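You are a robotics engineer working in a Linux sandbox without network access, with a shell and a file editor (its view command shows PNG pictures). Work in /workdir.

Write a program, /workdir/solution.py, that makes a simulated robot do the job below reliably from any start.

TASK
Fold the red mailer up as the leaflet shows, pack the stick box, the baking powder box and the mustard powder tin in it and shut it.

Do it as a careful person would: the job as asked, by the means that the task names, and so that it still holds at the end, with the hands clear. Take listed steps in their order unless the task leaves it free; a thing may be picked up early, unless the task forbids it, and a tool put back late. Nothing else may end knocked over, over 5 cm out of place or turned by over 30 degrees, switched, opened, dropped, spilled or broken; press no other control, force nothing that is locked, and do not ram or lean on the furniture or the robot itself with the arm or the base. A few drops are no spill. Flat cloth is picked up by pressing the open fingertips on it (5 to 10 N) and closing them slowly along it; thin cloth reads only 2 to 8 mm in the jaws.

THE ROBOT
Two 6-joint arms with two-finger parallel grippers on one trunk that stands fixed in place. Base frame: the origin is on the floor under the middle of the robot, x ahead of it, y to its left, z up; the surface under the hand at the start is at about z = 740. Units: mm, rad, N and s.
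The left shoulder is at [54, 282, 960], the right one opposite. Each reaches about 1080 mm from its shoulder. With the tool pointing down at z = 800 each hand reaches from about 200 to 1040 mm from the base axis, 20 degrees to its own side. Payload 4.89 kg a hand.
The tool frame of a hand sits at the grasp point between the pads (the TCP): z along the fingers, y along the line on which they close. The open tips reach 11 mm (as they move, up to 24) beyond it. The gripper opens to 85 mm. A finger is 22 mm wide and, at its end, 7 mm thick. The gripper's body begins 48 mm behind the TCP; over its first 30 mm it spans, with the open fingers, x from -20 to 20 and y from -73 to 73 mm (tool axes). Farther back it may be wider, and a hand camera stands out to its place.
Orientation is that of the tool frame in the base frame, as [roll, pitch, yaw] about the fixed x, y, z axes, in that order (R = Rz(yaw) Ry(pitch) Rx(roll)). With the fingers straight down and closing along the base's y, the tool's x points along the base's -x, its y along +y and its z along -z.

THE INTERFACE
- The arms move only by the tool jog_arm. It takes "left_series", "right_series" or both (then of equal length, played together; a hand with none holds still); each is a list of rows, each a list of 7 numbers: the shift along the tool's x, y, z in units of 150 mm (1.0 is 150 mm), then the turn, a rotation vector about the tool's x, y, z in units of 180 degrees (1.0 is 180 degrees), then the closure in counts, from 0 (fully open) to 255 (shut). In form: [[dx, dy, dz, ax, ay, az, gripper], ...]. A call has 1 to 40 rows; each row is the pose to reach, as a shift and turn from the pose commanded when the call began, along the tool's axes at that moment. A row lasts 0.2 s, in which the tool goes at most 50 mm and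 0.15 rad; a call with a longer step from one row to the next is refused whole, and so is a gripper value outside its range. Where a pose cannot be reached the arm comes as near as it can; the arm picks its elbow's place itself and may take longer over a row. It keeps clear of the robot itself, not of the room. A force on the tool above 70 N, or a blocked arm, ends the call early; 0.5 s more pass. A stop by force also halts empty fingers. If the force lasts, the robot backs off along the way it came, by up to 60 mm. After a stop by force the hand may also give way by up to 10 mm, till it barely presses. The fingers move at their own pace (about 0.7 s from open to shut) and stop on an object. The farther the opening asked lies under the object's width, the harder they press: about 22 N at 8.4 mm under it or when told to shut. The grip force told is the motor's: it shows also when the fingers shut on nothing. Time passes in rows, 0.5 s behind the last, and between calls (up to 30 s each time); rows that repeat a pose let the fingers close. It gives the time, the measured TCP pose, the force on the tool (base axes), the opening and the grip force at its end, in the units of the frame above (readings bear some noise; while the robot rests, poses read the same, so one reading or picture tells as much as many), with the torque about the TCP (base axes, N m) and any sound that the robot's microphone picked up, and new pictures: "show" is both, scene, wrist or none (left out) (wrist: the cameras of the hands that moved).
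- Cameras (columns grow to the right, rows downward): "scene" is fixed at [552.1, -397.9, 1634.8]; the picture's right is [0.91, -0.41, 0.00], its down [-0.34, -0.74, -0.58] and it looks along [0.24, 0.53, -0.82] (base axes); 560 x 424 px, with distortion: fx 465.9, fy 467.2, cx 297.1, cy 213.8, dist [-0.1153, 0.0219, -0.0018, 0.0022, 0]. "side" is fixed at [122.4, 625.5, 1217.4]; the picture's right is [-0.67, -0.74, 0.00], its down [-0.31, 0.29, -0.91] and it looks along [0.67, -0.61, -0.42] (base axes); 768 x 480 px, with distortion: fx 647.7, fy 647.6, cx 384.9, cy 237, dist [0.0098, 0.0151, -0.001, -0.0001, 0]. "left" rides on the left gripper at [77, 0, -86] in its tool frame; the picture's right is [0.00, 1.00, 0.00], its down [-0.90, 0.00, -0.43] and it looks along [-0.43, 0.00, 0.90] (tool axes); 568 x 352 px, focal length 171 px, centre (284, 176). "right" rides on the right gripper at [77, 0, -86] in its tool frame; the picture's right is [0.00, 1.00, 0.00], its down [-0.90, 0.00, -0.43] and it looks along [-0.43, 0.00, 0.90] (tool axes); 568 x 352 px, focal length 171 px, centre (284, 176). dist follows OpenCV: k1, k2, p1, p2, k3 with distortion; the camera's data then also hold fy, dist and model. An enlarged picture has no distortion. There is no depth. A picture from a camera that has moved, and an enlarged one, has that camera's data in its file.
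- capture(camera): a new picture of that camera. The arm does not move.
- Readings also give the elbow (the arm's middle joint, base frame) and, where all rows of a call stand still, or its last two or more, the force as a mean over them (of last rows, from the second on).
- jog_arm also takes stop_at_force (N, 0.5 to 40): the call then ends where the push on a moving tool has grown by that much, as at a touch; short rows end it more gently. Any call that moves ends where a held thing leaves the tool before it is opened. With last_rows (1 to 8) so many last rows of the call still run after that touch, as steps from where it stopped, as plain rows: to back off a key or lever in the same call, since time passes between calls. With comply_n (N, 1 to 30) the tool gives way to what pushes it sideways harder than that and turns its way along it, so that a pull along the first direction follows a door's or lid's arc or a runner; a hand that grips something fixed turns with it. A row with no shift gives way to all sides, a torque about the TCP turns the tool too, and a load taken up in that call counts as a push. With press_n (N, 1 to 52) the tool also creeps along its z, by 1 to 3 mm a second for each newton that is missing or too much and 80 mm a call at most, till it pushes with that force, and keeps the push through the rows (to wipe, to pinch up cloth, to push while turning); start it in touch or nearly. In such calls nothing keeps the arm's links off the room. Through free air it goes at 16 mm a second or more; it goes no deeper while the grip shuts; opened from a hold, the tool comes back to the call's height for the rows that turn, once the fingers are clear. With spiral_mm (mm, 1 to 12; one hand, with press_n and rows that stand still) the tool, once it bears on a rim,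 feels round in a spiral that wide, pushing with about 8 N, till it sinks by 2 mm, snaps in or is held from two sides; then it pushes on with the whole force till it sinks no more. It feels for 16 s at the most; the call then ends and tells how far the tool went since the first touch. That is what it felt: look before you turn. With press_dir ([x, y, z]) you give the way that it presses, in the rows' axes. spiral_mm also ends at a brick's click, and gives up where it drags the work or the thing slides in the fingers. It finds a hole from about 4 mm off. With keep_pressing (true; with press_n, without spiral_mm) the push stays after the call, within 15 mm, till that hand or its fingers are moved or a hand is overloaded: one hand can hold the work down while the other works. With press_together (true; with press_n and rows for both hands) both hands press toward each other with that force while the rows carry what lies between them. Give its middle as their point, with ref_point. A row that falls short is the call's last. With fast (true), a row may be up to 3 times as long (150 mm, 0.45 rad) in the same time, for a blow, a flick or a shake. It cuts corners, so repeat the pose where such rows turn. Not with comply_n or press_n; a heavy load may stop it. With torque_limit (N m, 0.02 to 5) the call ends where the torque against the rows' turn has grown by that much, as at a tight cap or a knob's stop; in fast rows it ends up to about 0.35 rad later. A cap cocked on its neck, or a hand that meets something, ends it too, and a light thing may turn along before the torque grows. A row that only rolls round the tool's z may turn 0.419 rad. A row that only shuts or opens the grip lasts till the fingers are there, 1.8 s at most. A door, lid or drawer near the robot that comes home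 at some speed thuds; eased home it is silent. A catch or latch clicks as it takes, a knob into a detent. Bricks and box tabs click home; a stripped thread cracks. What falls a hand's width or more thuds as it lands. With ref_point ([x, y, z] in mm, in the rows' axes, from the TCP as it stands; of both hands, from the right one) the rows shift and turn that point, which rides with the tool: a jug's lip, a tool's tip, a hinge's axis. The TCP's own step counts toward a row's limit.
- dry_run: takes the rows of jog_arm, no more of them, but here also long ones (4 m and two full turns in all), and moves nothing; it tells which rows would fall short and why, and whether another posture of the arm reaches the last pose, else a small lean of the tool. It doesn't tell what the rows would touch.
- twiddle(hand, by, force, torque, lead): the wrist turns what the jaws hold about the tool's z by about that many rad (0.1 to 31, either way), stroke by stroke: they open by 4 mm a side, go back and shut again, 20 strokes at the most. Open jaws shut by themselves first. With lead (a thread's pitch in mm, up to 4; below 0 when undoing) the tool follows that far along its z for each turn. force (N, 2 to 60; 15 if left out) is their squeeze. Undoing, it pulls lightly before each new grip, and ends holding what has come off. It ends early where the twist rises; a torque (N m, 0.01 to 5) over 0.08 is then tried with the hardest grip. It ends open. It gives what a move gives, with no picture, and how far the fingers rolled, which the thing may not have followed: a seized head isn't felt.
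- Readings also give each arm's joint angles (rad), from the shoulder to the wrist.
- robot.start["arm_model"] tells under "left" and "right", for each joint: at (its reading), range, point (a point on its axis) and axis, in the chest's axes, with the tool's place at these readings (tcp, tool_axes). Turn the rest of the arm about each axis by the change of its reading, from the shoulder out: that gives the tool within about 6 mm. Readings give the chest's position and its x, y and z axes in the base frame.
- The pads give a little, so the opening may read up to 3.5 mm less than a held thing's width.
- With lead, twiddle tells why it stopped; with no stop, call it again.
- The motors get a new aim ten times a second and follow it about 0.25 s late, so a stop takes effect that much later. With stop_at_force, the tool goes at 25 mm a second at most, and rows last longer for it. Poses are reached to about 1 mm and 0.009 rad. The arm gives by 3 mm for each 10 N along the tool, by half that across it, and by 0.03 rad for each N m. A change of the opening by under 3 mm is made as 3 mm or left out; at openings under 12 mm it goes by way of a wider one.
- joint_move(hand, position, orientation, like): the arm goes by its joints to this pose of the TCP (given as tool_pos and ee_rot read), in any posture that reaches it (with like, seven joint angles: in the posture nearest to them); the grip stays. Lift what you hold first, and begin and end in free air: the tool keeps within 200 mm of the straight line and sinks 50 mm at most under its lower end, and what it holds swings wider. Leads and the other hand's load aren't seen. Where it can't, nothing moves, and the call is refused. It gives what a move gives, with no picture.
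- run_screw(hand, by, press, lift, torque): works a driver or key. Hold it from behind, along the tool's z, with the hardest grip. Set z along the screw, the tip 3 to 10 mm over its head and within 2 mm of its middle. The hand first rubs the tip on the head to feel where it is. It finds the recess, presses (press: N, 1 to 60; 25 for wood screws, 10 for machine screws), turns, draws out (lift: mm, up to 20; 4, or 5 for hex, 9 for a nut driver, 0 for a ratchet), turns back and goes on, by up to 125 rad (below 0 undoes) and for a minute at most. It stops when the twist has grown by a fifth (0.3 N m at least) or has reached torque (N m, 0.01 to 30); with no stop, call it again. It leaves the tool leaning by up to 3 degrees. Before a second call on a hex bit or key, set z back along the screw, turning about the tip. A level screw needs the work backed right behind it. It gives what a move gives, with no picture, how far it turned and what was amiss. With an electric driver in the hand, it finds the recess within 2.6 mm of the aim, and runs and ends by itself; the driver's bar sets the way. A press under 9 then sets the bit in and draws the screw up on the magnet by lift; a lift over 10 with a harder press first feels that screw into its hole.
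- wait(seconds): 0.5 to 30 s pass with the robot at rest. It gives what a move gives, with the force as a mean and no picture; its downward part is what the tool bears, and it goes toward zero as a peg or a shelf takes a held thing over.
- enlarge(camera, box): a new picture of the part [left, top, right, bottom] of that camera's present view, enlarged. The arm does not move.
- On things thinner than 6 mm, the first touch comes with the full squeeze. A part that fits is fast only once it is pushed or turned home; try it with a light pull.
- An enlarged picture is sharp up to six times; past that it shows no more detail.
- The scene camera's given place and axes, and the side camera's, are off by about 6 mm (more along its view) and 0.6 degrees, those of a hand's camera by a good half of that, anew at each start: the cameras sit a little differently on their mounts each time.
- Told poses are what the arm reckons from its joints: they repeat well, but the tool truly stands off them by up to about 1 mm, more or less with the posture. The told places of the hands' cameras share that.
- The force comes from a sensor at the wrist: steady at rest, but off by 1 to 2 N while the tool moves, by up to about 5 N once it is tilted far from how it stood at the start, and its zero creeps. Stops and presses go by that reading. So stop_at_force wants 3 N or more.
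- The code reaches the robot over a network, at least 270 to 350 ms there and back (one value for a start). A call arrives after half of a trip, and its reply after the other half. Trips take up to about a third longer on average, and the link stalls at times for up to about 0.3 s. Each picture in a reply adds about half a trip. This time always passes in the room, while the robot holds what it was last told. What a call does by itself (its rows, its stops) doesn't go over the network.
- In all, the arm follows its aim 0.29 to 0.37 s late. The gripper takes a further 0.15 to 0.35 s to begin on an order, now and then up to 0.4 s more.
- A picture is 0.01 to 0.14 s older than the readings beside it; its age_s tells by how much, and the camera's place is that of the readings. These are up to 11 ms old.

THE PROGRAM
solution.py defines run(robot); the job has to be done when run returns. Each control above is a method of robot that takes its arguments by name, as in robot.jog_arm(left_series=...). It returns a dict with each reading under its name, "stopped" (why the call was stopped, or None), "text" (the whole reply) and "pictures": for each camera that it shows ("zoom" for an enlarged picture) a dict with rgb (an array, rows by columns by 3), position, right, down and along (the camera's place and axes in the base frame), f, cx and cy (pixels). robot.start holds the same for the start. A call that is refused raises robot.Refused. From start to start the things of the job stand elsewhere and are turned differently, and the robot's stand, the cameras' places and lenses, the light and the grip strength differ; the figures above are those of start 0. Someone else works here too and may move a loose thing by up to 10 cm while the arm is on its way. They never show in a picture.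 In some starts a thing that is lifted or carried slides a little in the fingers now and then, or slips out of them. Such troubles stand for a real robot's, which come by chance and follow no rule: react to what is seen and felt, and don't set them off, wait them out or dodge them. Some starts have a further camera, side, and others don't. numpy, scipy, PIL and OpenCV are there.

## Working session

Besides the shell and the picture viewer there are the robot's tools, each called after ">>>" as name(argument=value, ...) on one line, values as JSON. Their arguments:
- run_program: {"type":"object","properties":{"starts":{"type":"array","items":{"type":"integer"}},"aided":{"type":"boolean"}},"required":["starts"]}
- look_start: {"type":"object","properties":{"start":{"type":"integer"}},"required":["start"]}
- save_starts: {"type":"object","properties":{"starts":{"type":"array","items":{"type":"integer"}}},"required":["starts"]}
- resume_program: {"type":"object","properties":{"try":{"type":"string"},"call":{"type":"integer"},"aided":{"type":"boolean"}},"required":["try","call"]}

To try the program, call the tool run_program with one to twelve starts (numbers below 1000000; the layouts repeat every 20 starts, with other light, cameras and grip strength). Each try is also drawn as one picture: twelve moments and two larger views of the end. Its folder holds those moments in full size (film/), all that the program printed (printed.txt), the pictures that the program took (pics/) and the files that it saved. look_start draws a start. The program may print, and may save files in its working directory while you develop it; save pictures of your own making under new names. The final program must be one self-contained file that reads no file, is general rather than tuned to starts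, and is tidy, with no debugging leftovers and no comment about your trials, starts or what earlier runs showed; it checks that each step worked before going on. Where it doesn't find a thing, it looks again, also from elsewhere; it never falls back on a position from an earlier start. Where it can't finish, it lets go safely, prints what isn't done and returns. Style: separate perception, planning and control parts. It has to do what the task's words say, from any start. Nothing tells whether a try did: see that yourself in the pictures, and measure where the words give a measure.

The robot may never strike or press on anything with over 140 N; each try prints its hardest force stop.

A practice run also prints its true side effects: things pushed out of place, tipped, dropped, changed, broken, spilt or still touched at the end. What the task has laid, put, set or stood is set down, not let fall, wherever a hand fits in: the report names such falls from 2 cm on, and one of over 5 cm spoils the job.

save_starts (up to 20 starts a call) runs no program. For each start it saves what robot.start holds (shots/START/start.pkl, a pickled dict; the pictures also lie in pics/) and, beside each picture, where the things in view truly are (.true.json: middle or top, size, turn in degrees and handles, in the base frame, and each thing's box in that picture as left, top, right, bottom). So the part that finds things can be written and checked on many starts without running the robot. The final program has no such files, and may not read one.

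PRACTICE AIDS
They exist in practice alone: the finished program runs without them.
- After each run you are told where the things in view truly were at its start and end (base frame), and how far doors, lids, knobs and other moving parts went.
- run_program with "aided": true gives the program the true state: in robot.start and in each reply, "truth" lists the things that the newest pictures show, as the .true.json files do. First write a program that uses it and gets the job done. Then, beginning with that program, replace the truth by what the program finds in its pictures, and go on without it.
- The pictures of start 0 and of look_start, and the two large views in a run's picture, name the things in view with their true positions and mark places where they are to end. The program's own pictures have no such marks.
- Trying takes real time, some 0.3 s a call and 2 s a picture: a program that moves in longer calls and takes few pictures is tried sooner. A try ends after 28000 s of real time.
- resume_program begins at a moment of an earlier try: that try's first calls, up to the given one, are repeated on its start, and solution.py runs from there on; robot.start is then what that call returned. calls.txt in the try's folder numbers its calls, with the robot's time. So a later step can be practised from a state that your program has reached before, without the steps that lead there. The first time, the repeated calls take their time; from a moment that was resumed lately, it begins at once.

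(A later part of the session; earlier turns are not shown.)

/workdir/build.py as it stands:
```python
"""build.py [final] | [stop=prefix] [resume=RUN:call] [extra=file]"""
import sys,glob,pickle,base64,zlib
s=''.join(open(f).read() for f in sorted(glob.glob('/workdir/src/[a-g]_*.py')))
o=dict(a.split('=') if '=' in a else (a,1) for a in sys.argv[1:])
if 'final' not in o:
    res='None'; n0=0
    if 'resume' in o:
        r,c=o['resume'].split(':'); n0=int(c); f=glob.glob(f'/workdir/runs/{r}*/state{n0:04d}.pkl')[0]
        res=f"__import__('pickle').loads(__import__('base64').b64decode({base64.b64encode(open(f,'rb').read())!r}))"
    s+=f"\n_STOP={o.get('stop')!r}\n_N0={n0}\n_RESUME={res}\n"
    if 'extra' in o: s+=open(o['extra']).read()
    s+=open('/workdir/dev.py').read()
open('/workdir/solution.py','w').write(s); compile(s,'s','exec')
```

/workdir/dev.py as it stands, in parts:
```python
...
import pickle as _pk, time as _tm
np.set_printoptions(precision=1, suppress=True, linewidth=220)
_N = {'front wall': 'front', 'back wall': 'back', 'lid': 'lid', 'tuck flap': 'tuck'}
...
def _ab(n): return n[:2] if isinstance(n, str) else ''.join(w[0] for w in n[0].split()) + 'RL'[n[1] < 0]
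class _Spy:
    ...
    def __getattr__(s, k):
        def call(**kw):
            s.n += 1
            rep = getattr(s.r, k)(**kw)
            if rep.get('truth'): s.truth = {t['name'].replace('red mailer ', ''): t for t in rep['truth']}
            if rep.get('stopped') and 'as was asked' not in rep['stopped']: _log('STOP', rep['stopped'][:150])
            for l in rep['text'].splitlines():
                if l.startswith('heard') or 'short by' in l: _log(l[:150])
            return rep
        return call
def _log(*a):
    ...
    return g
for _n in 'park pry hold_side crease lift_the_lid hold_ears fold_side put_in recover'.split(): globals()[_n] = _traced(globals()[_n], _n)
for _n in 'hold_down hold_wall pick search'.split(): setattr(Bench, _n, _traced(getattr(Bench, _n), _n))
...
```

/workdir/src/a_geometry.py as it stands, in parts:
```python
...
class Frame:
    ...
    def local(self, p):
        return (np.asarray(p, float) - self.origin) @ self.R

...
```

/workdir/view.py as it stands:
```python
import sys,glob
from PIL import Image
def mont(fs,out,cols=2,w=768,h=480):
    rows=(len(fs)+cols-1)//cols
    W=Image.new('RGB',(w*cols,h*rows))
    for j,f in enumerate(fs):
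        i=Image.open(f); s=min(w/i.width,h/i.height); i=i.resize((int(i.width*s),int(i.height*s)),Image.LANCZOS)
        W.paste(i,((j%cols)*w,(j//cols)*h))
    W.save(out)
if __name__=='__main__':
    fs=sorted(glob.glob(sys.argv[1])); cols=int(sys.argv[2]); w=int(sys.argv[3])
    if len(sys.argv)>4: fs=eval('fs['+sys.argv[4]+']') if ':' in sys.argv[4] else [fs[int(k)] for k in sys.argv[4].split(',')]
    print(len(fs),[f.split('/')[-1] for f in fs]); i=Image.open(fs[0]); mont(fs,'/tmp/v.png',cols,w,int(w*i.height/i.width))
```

View /workdir/runs/048_start3/film.png

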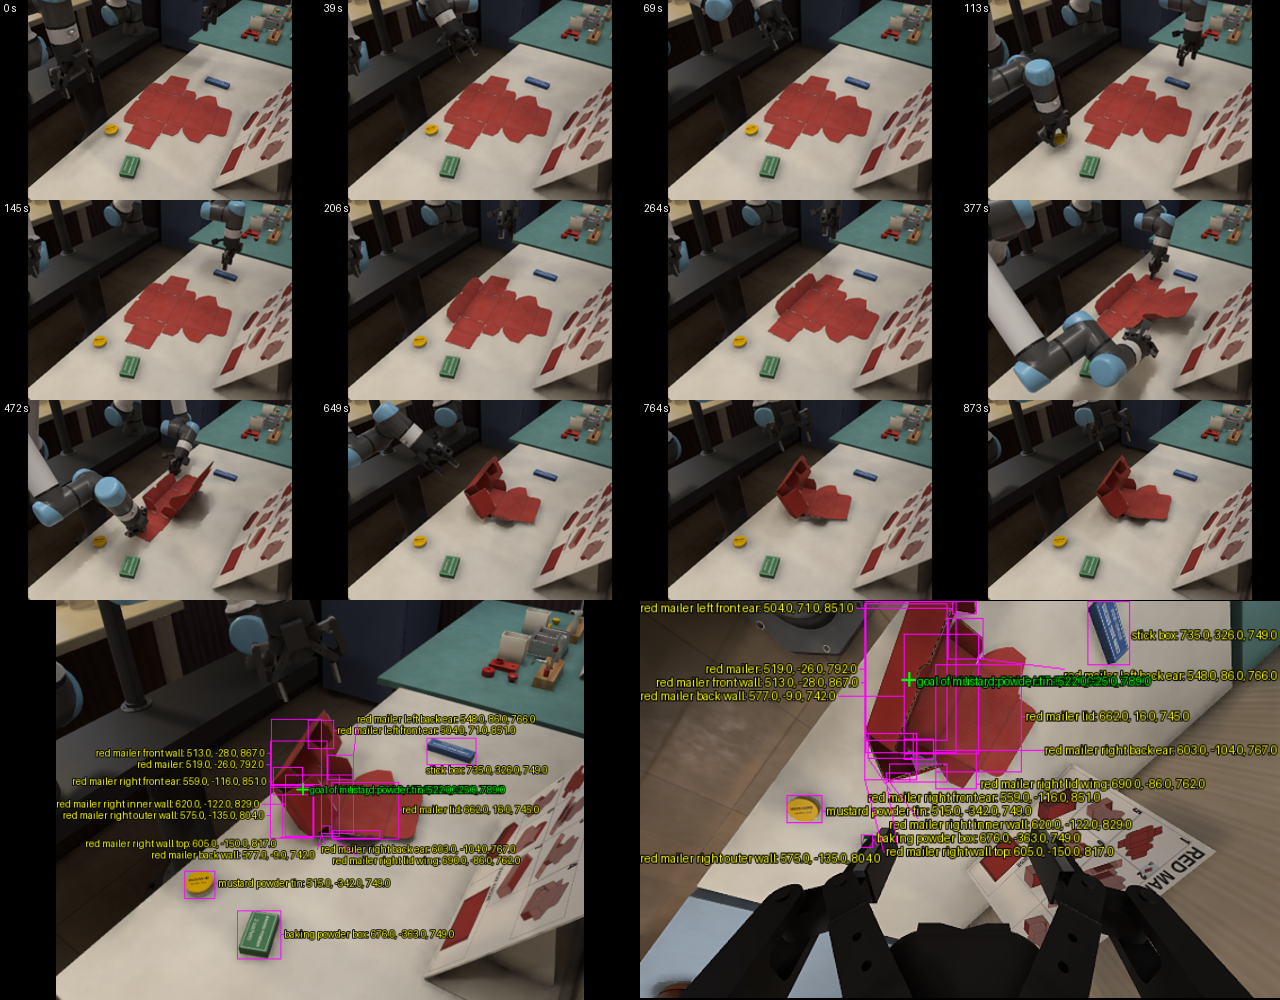

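```bash
cd /workdir; python3 - <<'E'
s=open('dev.py').read()
s=s.replace('''            return rep
        return call''','''            if _VERBOSE and k == 'jog_arm' and _bench.mailer is not None:
                h = [x[:-7] for x in kw if x.endswith('_series')][0]; F = _bench.mailer.frame; m = s.truth.get('red mailer', {})
                with open('calls_log.txt', 'a') as f: print(f'[{s.n}]', h[0], len(kw[h + '_series']), kw.get('press_n', ''), F.local(rep[h + '_tool_pos']), 'F', np.array(rep[h + '_wrist_force']) @ F.R, 'w', rep[h + '_gripper_width'],
                    m.get('centre', ''), m.get('yaw', ''), m.get('tilt', ''), ' '.join(f"{_ab(k)}={s.truth[n]['now']:.0f}" for n, k in _N.items() if abs(s.truth.get(n, {}).get('now', 0)) > 4), file=f)
            return rep
        return call''').replace("np.set_printoptions","_VERBOSE = True\nnp.set_printoptions")
s=s.replace("for _n in 'park pry","""_recover = recover
def recover(b):
    if _STOP: raise SystemExit
    _recover(b)
for _n in 'park pry""")
open('dev.py','w').write(s)
E
python3 build.py resume=048:193 "stop=fold the wings"; ls runs/048_start3/state*
```

```text
runs/048_start3/state0000.pkl
runs/048_start3/state0042.pkl
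runs/048_start3/state0064.pkl
runs/048_start3/state0096.pkl
runs/048_start3/state0106.pkl
runs/048_start3/state0163.pkl
runs/048_start3/state0193.pkl
runs/048_start3/state0265.pkl
runs/048_start3/state0282.pkl
runs/048_start3/state0314.pkl
```

>>> resume_program(try="048_start3", call=193, aided=true)

```text
start 3: the program ran to its end; ended at 754 s after 101 calls; force stops 0; side effects: gift box right side is still touched; gift box right inner is still touched; picture: runs/049_start3/film.png
truly, at the start (base frame, mm): red mailer middle [589.0, -41.0, 741.0], turned -79.0 degrees; stick box middle [727.0, 240.0, 749.0], turned 179.0 degrees; red mailer inside top [593.0, -40.0, 743.0], turned -79.0 degrees; baking powder box middle [676.0, -363.0, 749.0], turned -67.0 degrees; mustard powder tin middle [510.0, -275.0, 749.0], turned 58.0 degrees; red mailer right inner wall middle [627.0, -243.0, 741.0], turned to 0.0 degrees (shut 90.0, open 0.0); red mailer left inner wall middle [550.0, 160.0, 741.0], turned to 0.0 degrees (shut 90.0, open 0.0); red mailer right front ear middle [524.0, -176.0, 741.0], turned to -0.0 degrees (shut 90.0, open 0.0); red mailer left back ear middle [653.0, 94.0, 741.0], turned to 0.0 degrees (shut 90.0, open 0.0); red mailer right wall top middle [621.0, -207.0, 741.0], turned to 0.0 degrees (shut 90.0, open 0.0); red mailer left wall top middle [557.0, 125.0, 741.0], turned to 0.0 degrees (shut 90.0, open 0.0); red mailer left lid wing middle [743.0, 102.0, 741.0], turned to 0.0 degrees (shut 90.0, open 0.0); red mailer left outer wall middle [564.0, 89.0, 741.0], turned to -0.0 degrees (shut 90.0, open 0.0); red mailer right outer wall middle [614.0, -171.0, 741.0], turned to -0.0 degrees (shut 90.0,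 open 0.0); red mailer left front ear middle [479.0, 60.0, 741.0], turned to -0.0 degrees (shut 90.0, open 0.0); red mailer right back ear middle [698.0, -142.0, 741.0], turned to 0.0 degrees (shut 90.0, open 0.0)
truly, at the end (base frame, mm): red mailer middle [609.0, 0.0, 742.0], turned -89.0 degrees; stick box middle [735.0, 326.0, 749.0], turned 180.0 degrees; red mailer inside top [613.0, 0.0, 743.0], turned -89.0 degrees; baking powder box middle [676.0, -363.0, 749.0], turned -67.0 degrees; mustard powder tin middle [515.0, -342.0, 749.0], turned 43.0 degrees; red mailer right wall top middle [610.0, -95.0, 809.0], turned to 89.5 degrees (shut 90.0, open 0.0); red mailer right inner wall middle [610.0, -92.0, 776.0], turned to 90.9 degrees (shut 90.0, open 0.0); red mailer right front ear middle [579.0, -96.0, 774.0], turned to 89.5 degrees (shut 90.0, open 0.0); red mailer right outer wall middle [610.0, -98.0, 775.0], turned to 89.6 degrees (shut 90.0, open 0.0); red mailer right back ear middle [642.0, -95.0, 774.0], turned to 89.5 degrees (shut 90.0, open 0.0); red mailer right lid wing middle [650.0, -107.0, 862.0], turned to 34.3 degrees (shut 90.0, open 0.0); red mailer front wall middle [552.0, -1.0, 775.0], turned to 89.2 degrees (shut 90.0, open 0.0); red mailer back wall middle [666.0, 1.0, 775.0], turned to 89.2 degrees (shut 90.0, open 0.0); red mailer lid middle [662.0, 1.0, 863.0], turned to 4.5 degrees (shut 90.0, open 0.0); red mailer left lid wing middle [661.0, 113.0, 863.0], turned to -1.3 degrees (shut 90.0, open 0.0); red mailer tuck flap middle [657.0, 1.0, 948.0], turned to 0.2 degrees (shut 90.0, open 0.0)
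truly, parts that move: red mailer right inner wall turns from 90 (shut) to 0 (open) degrees: 0 at the start, 0 to 134.8 on the way, 90.9 at the end; red mailer left inner wall turns from 90 (shut) to 0 (open) degrees: 0 at the start, 0 to 132.6 on the way, 89.4 at the end; red mailer right front ear turns from 90 (shut) to 0 (open) degrees: -0 at the start, -6.9 to 161.1 on the way, 89.5 at the end; red mailer left back ear turns from 90 (shut) to 0 (open) degrees: 0 at the start, -10.8 to 161.3 on the way, 89.5 at the end; red mailer right wall top turns from 90 (shut) to 0 (open) degrees: 0 at the start, -1.5 to 91.5 on the way, 89.5 at the end; red mailer left wall top turns from 90 (shut) to 0 (open) degrees: 0 at the start, -0.7 to 91.1 on the way, 90 at the end; red mailer left lid wing turns from 90 (shut) to 0 (open) degrees: 0 at the start, -1.5 to 0.2 on the way, -1.3 at the end; red mailer left outer wall turns from 90 (shut) to 0 (open) degrees: -0 at the start, -0 to 90.5 on the way, 89.6 at the end
```

```bash
cd /workdir; cat runs/049_start3/log.txt | cut -c1-220; cat runs/049_start3/calls_log.txt | sed -n '24,56p' | cut -c1-200
```

```text
[193] ===== fold the side walls
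[193] > fold_side 1
[193] > hold_down left inside 40 120
[201] LOOK r sup 0.82 mis 0.017 0.5s at [609.9  -0.8 -89. ] err [-0.1  0.2 -0. ] tilt 0 fr=67/67 ba=61/63 li=8/7 feR=85/85 beR=83/83 wR=41/41 feL=86/86 beL=85/84 
[201] > pry right ('inner', 1) 1
[212] LOOK r sup 0.83 mis 0.016 0.6s at [610.4  -0.1 -89.1] err [ 0.4  0.9 -0.1] tilt 0 fr=67/67 ba=61/63 li=8/7 feR=84/85 beR=83/83 tR=9 iR=62 wR=40 feL=85/86 beL=85/84 
[215] pinch inner wall 2.8 [-0.9 -0.7  1.3]
[220] LOOK r sup 0.78 mis 0.018 0.5s at [610.5  -0.2 -89. ] err [0.5 0.8 0. ] tilt 0 fr=67/67 ba=61/63 li=9/7 feR=84/85 beR=83/83 oR=34/38 tR=111 iR=67 wR=41 feL=86/86 beL=85/84 
[223] > hold_ears -1
[235] STOP stopped in row 1 (right hand): the held thing left the tool; the commanded pose is now the measured one
[243] heard: click, click
[247] STOP stopped in row 4 (left hand): the held thing left the tool; the commanded pose is now the measured one
[251] LOOK r sup 0.72 mis 0.016 0.7s at [609.1  -0.6 -89. ] err [ 0.1  1.4 -0. ] tilt 0 fr=87/87 ba=86/88 li=7/4 feR=90 beR=90 oR=89 tR=90/90 iR=90 wR=40/34 feL=84/84 beL=84/83 
[251] > fold_side -1
[251] > hold_wall 1
[256] pinch side wall 9.6 [ 0.3 -1.  -0.9]
[258] LOOK l sup 0.82 mis 0.017 0.5s at [608.9  -0.1 -89. ] err [-0.1 -0.1 -0. ] tilt 0 fr=87/87 ba=86/88 li=6/4 feR=90/90 beR=90/90 oR=90/90 tR=90/90 iR=90/90 wR=35/34 feL=83 beL=84 
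[258] > pry left ('inner', 1) -1
[269] LOOK l sup 0.83 mis 0.021 0.5s at [608.9  -0.  -88.9] err [-0.1 -0.   0.1] tilt 0 fr=87/88 ba=87/88 li=5/4 feR=90/90 beR=90/90 oR=90/90 tR=90/90 iR=90/90 wR=35/34 feL=83 beL=83 tL=9 iL=63 
[272] pinch inner wall 2.8 [-1.1 -0.2  0.2]
[277] LOOK l sup 0.79 mis 0.013 0.5s at [608.8  -1.1 -88.8] err [-0.2 -1.1  0.2] tilt 0 fr=88/88 ba=87/88 li=5/4 feR=90/90 beR=90/90 oR=90/90 tR=90/90 iR=90/90 wR=35/34 feL=84 beL=84 oL=37 tL=-23 iL=67/41 
[289] heard: click, click
[294] LOOK l sup 0.82 mis 0.027 0.6s at [609.1  -0.8 -88.9] err [ 0.1 -0.8  0.1] tilt 0 fr=89/89 ba=89/89 li=5/4 feR=90/90 beR=90/90 oR=90/90 tR=90/90 iR=90/91 wR=35/34 feL=90 beL=90 oL=90 tL=90 iL=90 
[294] ===== fold the wings and the tuck flap
[219] r 10  [164.5   4.8 250.6] F [-0.8  0.3  0.8] w 85.2 [610.0, -1.0, 741.0] -89.0 0 fr=67 ba=63 li=7 feR=85 beR=83 oR=38 feL=86 beL=84
[221] r 10  [215.6   6.5  85. ] F [-0.2 -0.1  1.5] w 49.6 [610.0, -1.0, 741.0] -89.0 0 fr=67 ba=63 li=7 feR=85 beR=83 oR=38 iR=43 feL=86 beL=84
[222] r 7  [146.    6.4  70.3] F [ 0.9 -0.9  2.5] w 50.0 [611.0, -1.0, 741.0] -89.0 0 fr=67 ba=63 feR=85 beR=83 oR=57 tR=4 iR=86 wR=41 feL=86 beL=84
[223] r 16  [81.1  6.2 78.3] F [ 1.  -0.   0.9] w 38.4 [611.0, -1.0, 741.0] -89.0 0 fr=67 ba=63 feR=90 beR=90 oR=90 tR=7 iR=116 wR=41 feL=86 beL=84
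[224] l 2  [-24.   -4.8  39.8] F [ 1.  -0.9  0.4] w 0.0 [610.0, 0.0, 741.0] -89.0 0 fr=67 ba=63 feR=90 beR=90 oR=90 tR=7 iR=116 wR=41 feL=86 beL=84
[225] l 3  [-52.  -18.2 155.7] F [ 1.1 -1.1  0.1] w 0.0 [610.0, 0.0, 741.0] -89.0 0 fr=67 ba=63 li=7 feR=89 beR=89 oR=90 tR=7 iR=117 wR=41 feL=86 beL=84
[226] l 10  [-101.5    0.3  128.4] F [ 0.6 -1.   0.5] w 60.0 [610.0, 0.0, 741.0] -89.0 0 fr=67 ba=63 feR=89 beR=89 oR=90 tR=7 iR=117 wR=41 feL=86 beL=84
[227] l 1  [-101.6    0.1   98.7] F [ 0.8 -1.1  0.3] w 60.0 [610.0, 0.0, 741.0] -89.0 0 ba=63 feR=89 beR=89 oR=90 tR=7 iR=117 wR=41 feL=86 beL=84
[228] l 12  [-101.9    1.1   83.3] F [ 0.3 -0.5  2. ] w 60.8 [610.0, 0.0, 741.0] -89.0 0 feR=89 beR=89 oR=89 tR=7 iR=117 wR=41 feL=85 beL=84
[229] l 2 8 [-101.7    0.6   79.2] F [-0.1 -1.2  6.5] w 52.0 [610.0, 0.0, 741.0] -89.0 0 feR=89 beR=89 oR=89 tR=7 iR=117 wR=41 feL=86 beL=84
[230] l 2 8 [-101.6    1.    76.8] F [-0.  -0.7  6.6] w 40.4 [610.0, 0.0, 741.0] -89.0 0 feR=89 beR=89 oR=89 tR=7 iR=117 wR=41 feL=86 beL=84
[231] l 2 8 [-101.7    1.5   76.1] F [ 0.1 -0.3  8. ] w 31.6 [610.0, 0.0, 741.0] -89.0 0 feR=89 beR=89 oR=89 tR=7 iR=117 wR=35 feL=86 beL=84
[232] l 2 8 [-101.5    1.5   76.2] F [0.8 0.1 7.4] w 22.8 [610.0, 0.0, 742.0] -89.0 0 feR=89 beR=89 oR=89 tR=7 iR=117 wR=31 feL=86 beL=85
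[233] l 6 20 [-101.8    2.6   71.8] F [-0.5  0.8 19.5] w 26.0 [610.0, 0.0, 742.0] -89.0 0 feR=89 beR=89 oR=89 tR=5 iR=118 wR=16 feL=86 beL=85
[234] r 12  [90.8  6.1 63.9] F [-1.7 -0.1  9.4] w 16.8 [610.0, 0.0, 741.0] -88.0 0 feR=90 beR=90 oR=90 tR=33 iR=131 wR=22 feL=86 beL=84
[235] r 1  [92.6  3.3 57.1] F [-1.9  1.1 -0.6] w 14.8 [609.0, -1.0, 741.0] -89.0 0 feR=90 beR=90 oR=90 tR=44 iR=126 wR=24 feL=85 beL=84
[236] r 1  [94.1  3.  56.9] F [-4.5  2.1  2.3] w 14.8 [609.0, -1.0, 741.0] -89.0 0 feR=90 beR=90 oR=90 tR=45 iR=127 wR=24 feL=85 beL=84
[237] r 2  [95.4  2.5 55.2] F [1.3 1.9 0.8] w 9.2 [609.0, -1.0, 741.0] -89.0 0 feR=90 beR=90 oR=90 tR=57 iR=122 wR=27 feL=85 beL=83
[238] r 2  [95.3  2.  54.5] F [-1.1 -0.6 -0.8] w 15.2 [609.0, -1.0, 741.0] -89.0 0 feR=90 beR=90 oR=90 tR=52 iR=122 wR=25 feL=85 beL=83
[239] r 3  [95.   2.1 41.1] F [-2.   0.3  2. ] w 15.2 [609.0, -1.0, 741.0] -89.0 0 feR=90 beR=90 oR=90 tR=52 iR=123 wR=25 feL=85 beL=83
[240] r 4 20 [94.8  1.7 32. ] F [-2.3 -1.8 15.2] w 14.8 [609.0, -1.0, 741.0] -89.0 0 feR=90 beR=90 oR=90 tR=70 iR=107 wR=34 feL=85 beL=83
[241] r 4 35 [94.8  1.6 31.2] F [-0.5 -3.3 33.8] w 14.8 [609.0, -1.0, 741.0] -89.0 0 feR=90 beR=90 oR=90 tR=70 iR=106 wR=34 feL=85 beL=83
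[242] r 4 35 [95.6  1.6 31.3] F [ 3.8 -3.6 33.9] w 9.2 [609.0, -1.0, 741.0] -89.0 0 feR=90 beR=90 oR=90 tR=70 iR=110 wR=34 feL=84 beL=83
[243] r 6 35 [95.6  2.  29.6] F [ 0.7 -2.7 34. ] w 16.0 [609.0, -1.0, 741.0] -89.0 0 feR=90 beR=90 oR=90 tR=92 iR=89 wR=34 feL=84 beL=83
[244] r 1  [95.6  1.  37.2] F [ 0.5  0.2 -0.6] w 16.0 [609.0, -1.0, 741.0] -89.0 0 feR=90 beR=90 oR=90 tR=90 iR=89 wR=34 feL=84 beL=83
[245] r 2  [95.6  0.8 37.5] F [ 0.3  0.5 -0.6] w 50.0 [609.0, -1.0, 741.0] -89.0 0 feR=90 beR=90 oR=90 tR=90 iR=89 wR=34 feL=84 beL=83
[246] r 2  [ 95.1   1.  106.9] F [ 0.9 -0.  -0.9] w 50.0 [609.0, -1.0, 741.0] -89.0 0 feR=90 beR=90 oR=90 tR=90 iR=89 wR=34 feL=84 beL=83
[247] l 4  [-101.7    0.6  111.1] F [ 1.2 -0.8 -0.3] w 22.8 [609.0, -2.0, 741.0] -89.0 0 li=4 feR=90 beR=90 oR=90 tR=90 iR=89 wR=34 feL=84 beL=83
[248] l 2  [-101.7    2.5  131.7] F [ 1.6 -1.4 -0.1] w 22.8 [609.0, -2.0, 741.0] -89.0 0 ba=88 li=4 feR=90 beR=90 oR=90 tR=90 iR=89 wR=34 feL=84 beL=83
[249] l 2  [-111.5   -8.6  190.2] F [ 1.  -0.8 -0.1] w 22.8 [609.0, -2.0, 741.0] -89.0 0 fr=87 ba=88 li=4 feR=90 beR=90 oR=90 tR=90 iR=89 wR=34
[250] r 10  [164.8   3.4 252.2] F [-0.7  0.5  0.5] w 85.2 [609.0, -2.0, 741.0] -89.0 0 fr=87 ba=88 li=4 tR=90 wR=34 feL=84 beL=83
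[252] r 2  [164.2   5.2 281.6] F [-0.4  0.7  0.6] w 85.2 [609.0, -2.0, 741.0] -89.0 0 fr=87 ba=88 li=4 wR=34 feL=84 beL=83
[253] r 2  [193.   -8.4 331.8] F [-0.8  0.6  0.5] w 85.2 [609.0, -2.0, 741.0] -89.0 0 fr=87 ba=88 li=4 wR=34 feL=84 beL=83
```

```bash
cd /workdir; cat > peek.py <<'E'
import numpy as np
def run(robot):
    S=robot.start; print({k:S[k] for k in S if k.endswith(('tool_pos','force','width'))})
    for cam in ('scene','side'):
        try: r=robot.capture(camera=cam)
        except robot.Refused: continue
        P=r['pictures'][cam]; T={t['name']:t for t in r['truth']}; c=np.array(T['red mailer']['centre'] if 'red mailer' in T else (600,0,740))+[0,0,40]
        print(cam,T.get('red mailer',{}).get('tilt'),c,' '.join(f"{n[11:]}={t['now']:.0f}" for n,t in T.items() if abs(t.get('now',0))>3))
        d=c-P['position']; z=d@P['along']; u=P['cx']+P['f']*(d@P['right'])/z; v=P['cy']+P['f']*(d@P['down'])/z; w=P['f']*190/z; H,W=P['rgb'].shape[:2]; h=w*H/W
        u=np.clip(u,w,W-w); v=np.clip(v,h,H-h); robot.enlarge(camera=cam,box=[int(u-w),int(v-h),int(u+w),int(v+h)])
    for cam in ('left','right'): robot.capture(camera=cam)
E
cp peek.py solution.py; sed -n '224,248p' runs/048_start3/calls.txt | tr '\n' ';'
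```

```text
224 582.4 s jog_arm;225 584.0 s jog_arm;226 587.0 s jog_arm;227 588.2 s jog_arm;228 590.0 s jog_arm;229 591.7 s jog_arm;230 593.5 s jog_arm;231 595.3 s jog_arm;232 597.1 s jog_arm;233 599.2 s jog_arm;234 602.7 s jog_arm;235 604.6 s jog_arm;236 606.0 s jog_arm;237 608.2 s jog_arm;238 610.9 s jog_arm;239 612.6 s jog_arm;240 614.5 s jog_arm;241 616.3 s jog_arm;242 618.5 s jog_arm;243 620.3 s jog_arm;244 622.0 s jog_arm;245 624.3 s jog_arm;246 625.7 s jog_arm;247 627.5 s jog_arm;248 628.9 s jog_arm;
```

>>> resume_program(try="048_start3", call=241, aided=true)

```text
start 3: the program ran to its end; ended at 619 s after 6 calls; force stops 0; side effects: gift box right side is still touched; gift box right inner is still touched; gift box left front ear is still touched; gift box left back ear is still touched; picture: runs/050_start3/film.png
truly, at the start (base frame, mm): red mailer middle [589.0, -41.0, 741.0], turned -79.0 degrees; stick box middle [727.0, 240.0, 749.0], turned 179.0 degrees; red mailer inside top [593.0, -40.0, 743.0], turned -79.0 degrees; baking powder box middle [676.0, -363.0, 749.0], turned -67.0 degrees; mustard powder tin middle [510.0, -275.0, 749.0], turned 58.0 degrees; red mailer right inner wall middle [627.0, -243.0, 741.0], turned to 0.0 degrees (shut 90.0, open 0.0); red mailer left inner wall middle [550.0, 160.0, 741.0], turned to 0.0 degrees (shut 90.0, open 0.0); red mailer right front ear middle [524.0, -176.0, 741.0], turned to -0.0 degrees (shut 90.0, open 0.0); red mailer left back ear middle [653.0, 94.0, 741.0], turned to 0.0 degrees (shut 90.0, open 0.0); red mailer right wall top middle [621.0, -207.0, 741.0], turned to 0.0 degrees (shut 90.0, open 0.0); red mailer left wall top middle [557.0, 125.0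, 741.0], turned to 0.0 degrees (shut 90.0, open 0.0); red mailer left lid wing middle [743.0, 102.0, 741.0], turned to 0.0 degrees (shut 90.0, open 0.0); red mailer left outer wall middle [564.0, 89.0, 741.0], turned to -0.0 degrees (shut 90.0, open 0.0); red mailer right outer wall middle [614.0, -171.0, 741.0], turned to -0.0 degrees (shut 90.0, open 0.0); red mailer left front ear middle [479.0, 60.0, 741.0], turned to -0.0 degrees (shut 90.0, open 0.0); red mailer right back ear middle [698.0, -142.0, 741.0], turned to 0.0 degrees (shut 90.0, open 0.0)
truly, at the end (base frame, mm): red mailer middle [609.0, -2.0, 741.0], turned -88.0 degrees; stick box middle [735.0, 326.0, 749.0], turned 180.0 degrees; baking powder box middle [676.0, -363.0, 749.0], turned -67.0 degrees; mustard powder tin middle [515.0, -342.0, 749.0], turned 43.0 degrees; red mailer right wall top middle [612.0, -98.0, 811.0], turned to 40.1 degrees (shut 90.0, open 0.0); red mailer right inner wall middle [611.0, -81.0, 784.0], turned to 113.2 degrees (shut 90.0, open 0.0); red mailer right outer wall middle [612.0, -100.0, 775.0], turned to 89.8 degrees (shut 90.0, open 0.0); red mailer left front ear middle [576.0, 94.0, 773.0], turned to 85.6 degrees (shut 90.0, open 0.0); red mailer right front ear middle [581.0, -98.0, 773.0], turned to 89.5 degrees (shut 90.0, open 0.0); red mailer left back ear middle [655.0, 98.0, 781.0], turned to 81.1 degrees (shut 90.0, open 0.0); red mailer right back ear middle [660.0, -95.0, 781.0], turned to 89.7 degrees (shut 90.0, open 0.0); red mailer left outer wall middle [606.0, 130.0, 742.0], turned to 0.2 degrees (shut 90.0, open 0.0); red mailer left wall top middle [605.0, 167.0, 742.0], turned to -0.6 degrees (shut 90.0, open 0.0); red mailer right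 lid wing middle [702.0, -105.0, 859.0], turned to 41.1 degrees (shut 90.0, open 0.0); red mailer front wall middle [554.0, -3.0, 775.0], turned to 91.4 degrees (shut 90.0, open 0.0); red mailer left lid wing middle [711.0, 113.0, 853.0], turned to 0.1 degrees (shut 90.0, open 0.0)
truly, parts that move: red mailer right inner wall turns from 90 (shut) to 0 (open) degrees: 0 at the start, 0 to 135.3 on the way, 113.2 at the end; red mailer left inner wall turns from 90 (shut) to 0 (open) degrees: 0 at the start, 0 to 0 on the way, 0 at the end; red mailer right front ear turns from 90 (shut) to 0 (open) degrees: -0 at the start, -0 to 90.1 on the way, 89.5 at the end; red mailer left back ear turns from 90 (shut) to 0 (open) degrees: 0 at the start, 0 to 84.4 on the way, 81.1 at the end; red mailer right wall top turns from 90 (shut) to 0 (open) degrees: 0 at the start, -1.6 to 40.1 on the way, 40.1 at the end; red mailer left wall top turns from 90 (shut) to 0 (open) degrees: 0 at the start, -0.6 to 0 on the way, -0.6 at the end; red mailer left lid wing turns from 90 (shut) to 0 (open) degrees: 0 at the start, 0 to 0.1 on the way, 0.1 at the end; red mailer left outer wall turns from 90 (shut) to 0 (open) degrees: -0 at the start, -0 to 0.2 on the way, 0.2 at the end
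{'left_tool_pos': [609.5, 100.9, 802.1], 'left_wrist_force': [-3.8, 1.3, 19.9], 'left_mean force': [-3.96, 1.17, 20.0], 'left_gripper_width': 26.8, 'left_gripper_force': 5.1, 'right_tool_pos': [616.1, -90.9, 807.7], 'right_wrist_force': [3.5, 9.6, 36.4], 'right_mean force': [3.46, 9.56, 35.04], 'right_gripper_width': 22.8, 'right_gripper_force': 32.8}
scene 0 [609.  -2. 781.] right wall top=40 right inner wall=113 right outer wall=90 left front ear=86 right front ear=90 left back ear=82 right back ear=90 right lid wing=41 front wall=91
side 0 [609.  -2. 781.] right wall top=40 right inner wall=113 right outer wall=90 left front ear=86 right front ear=90 left back ear=81 right back ear=90 right lid wing=41 front wall=91
```

```bash
cd /workdir; python3 view.py 'runs/050_start3/pics/*.png' 2 700 1,3,4,5
```

```text
4 ['290_zoom.png', '292_zoom.png', '293_left.png', '294_right.png']
```

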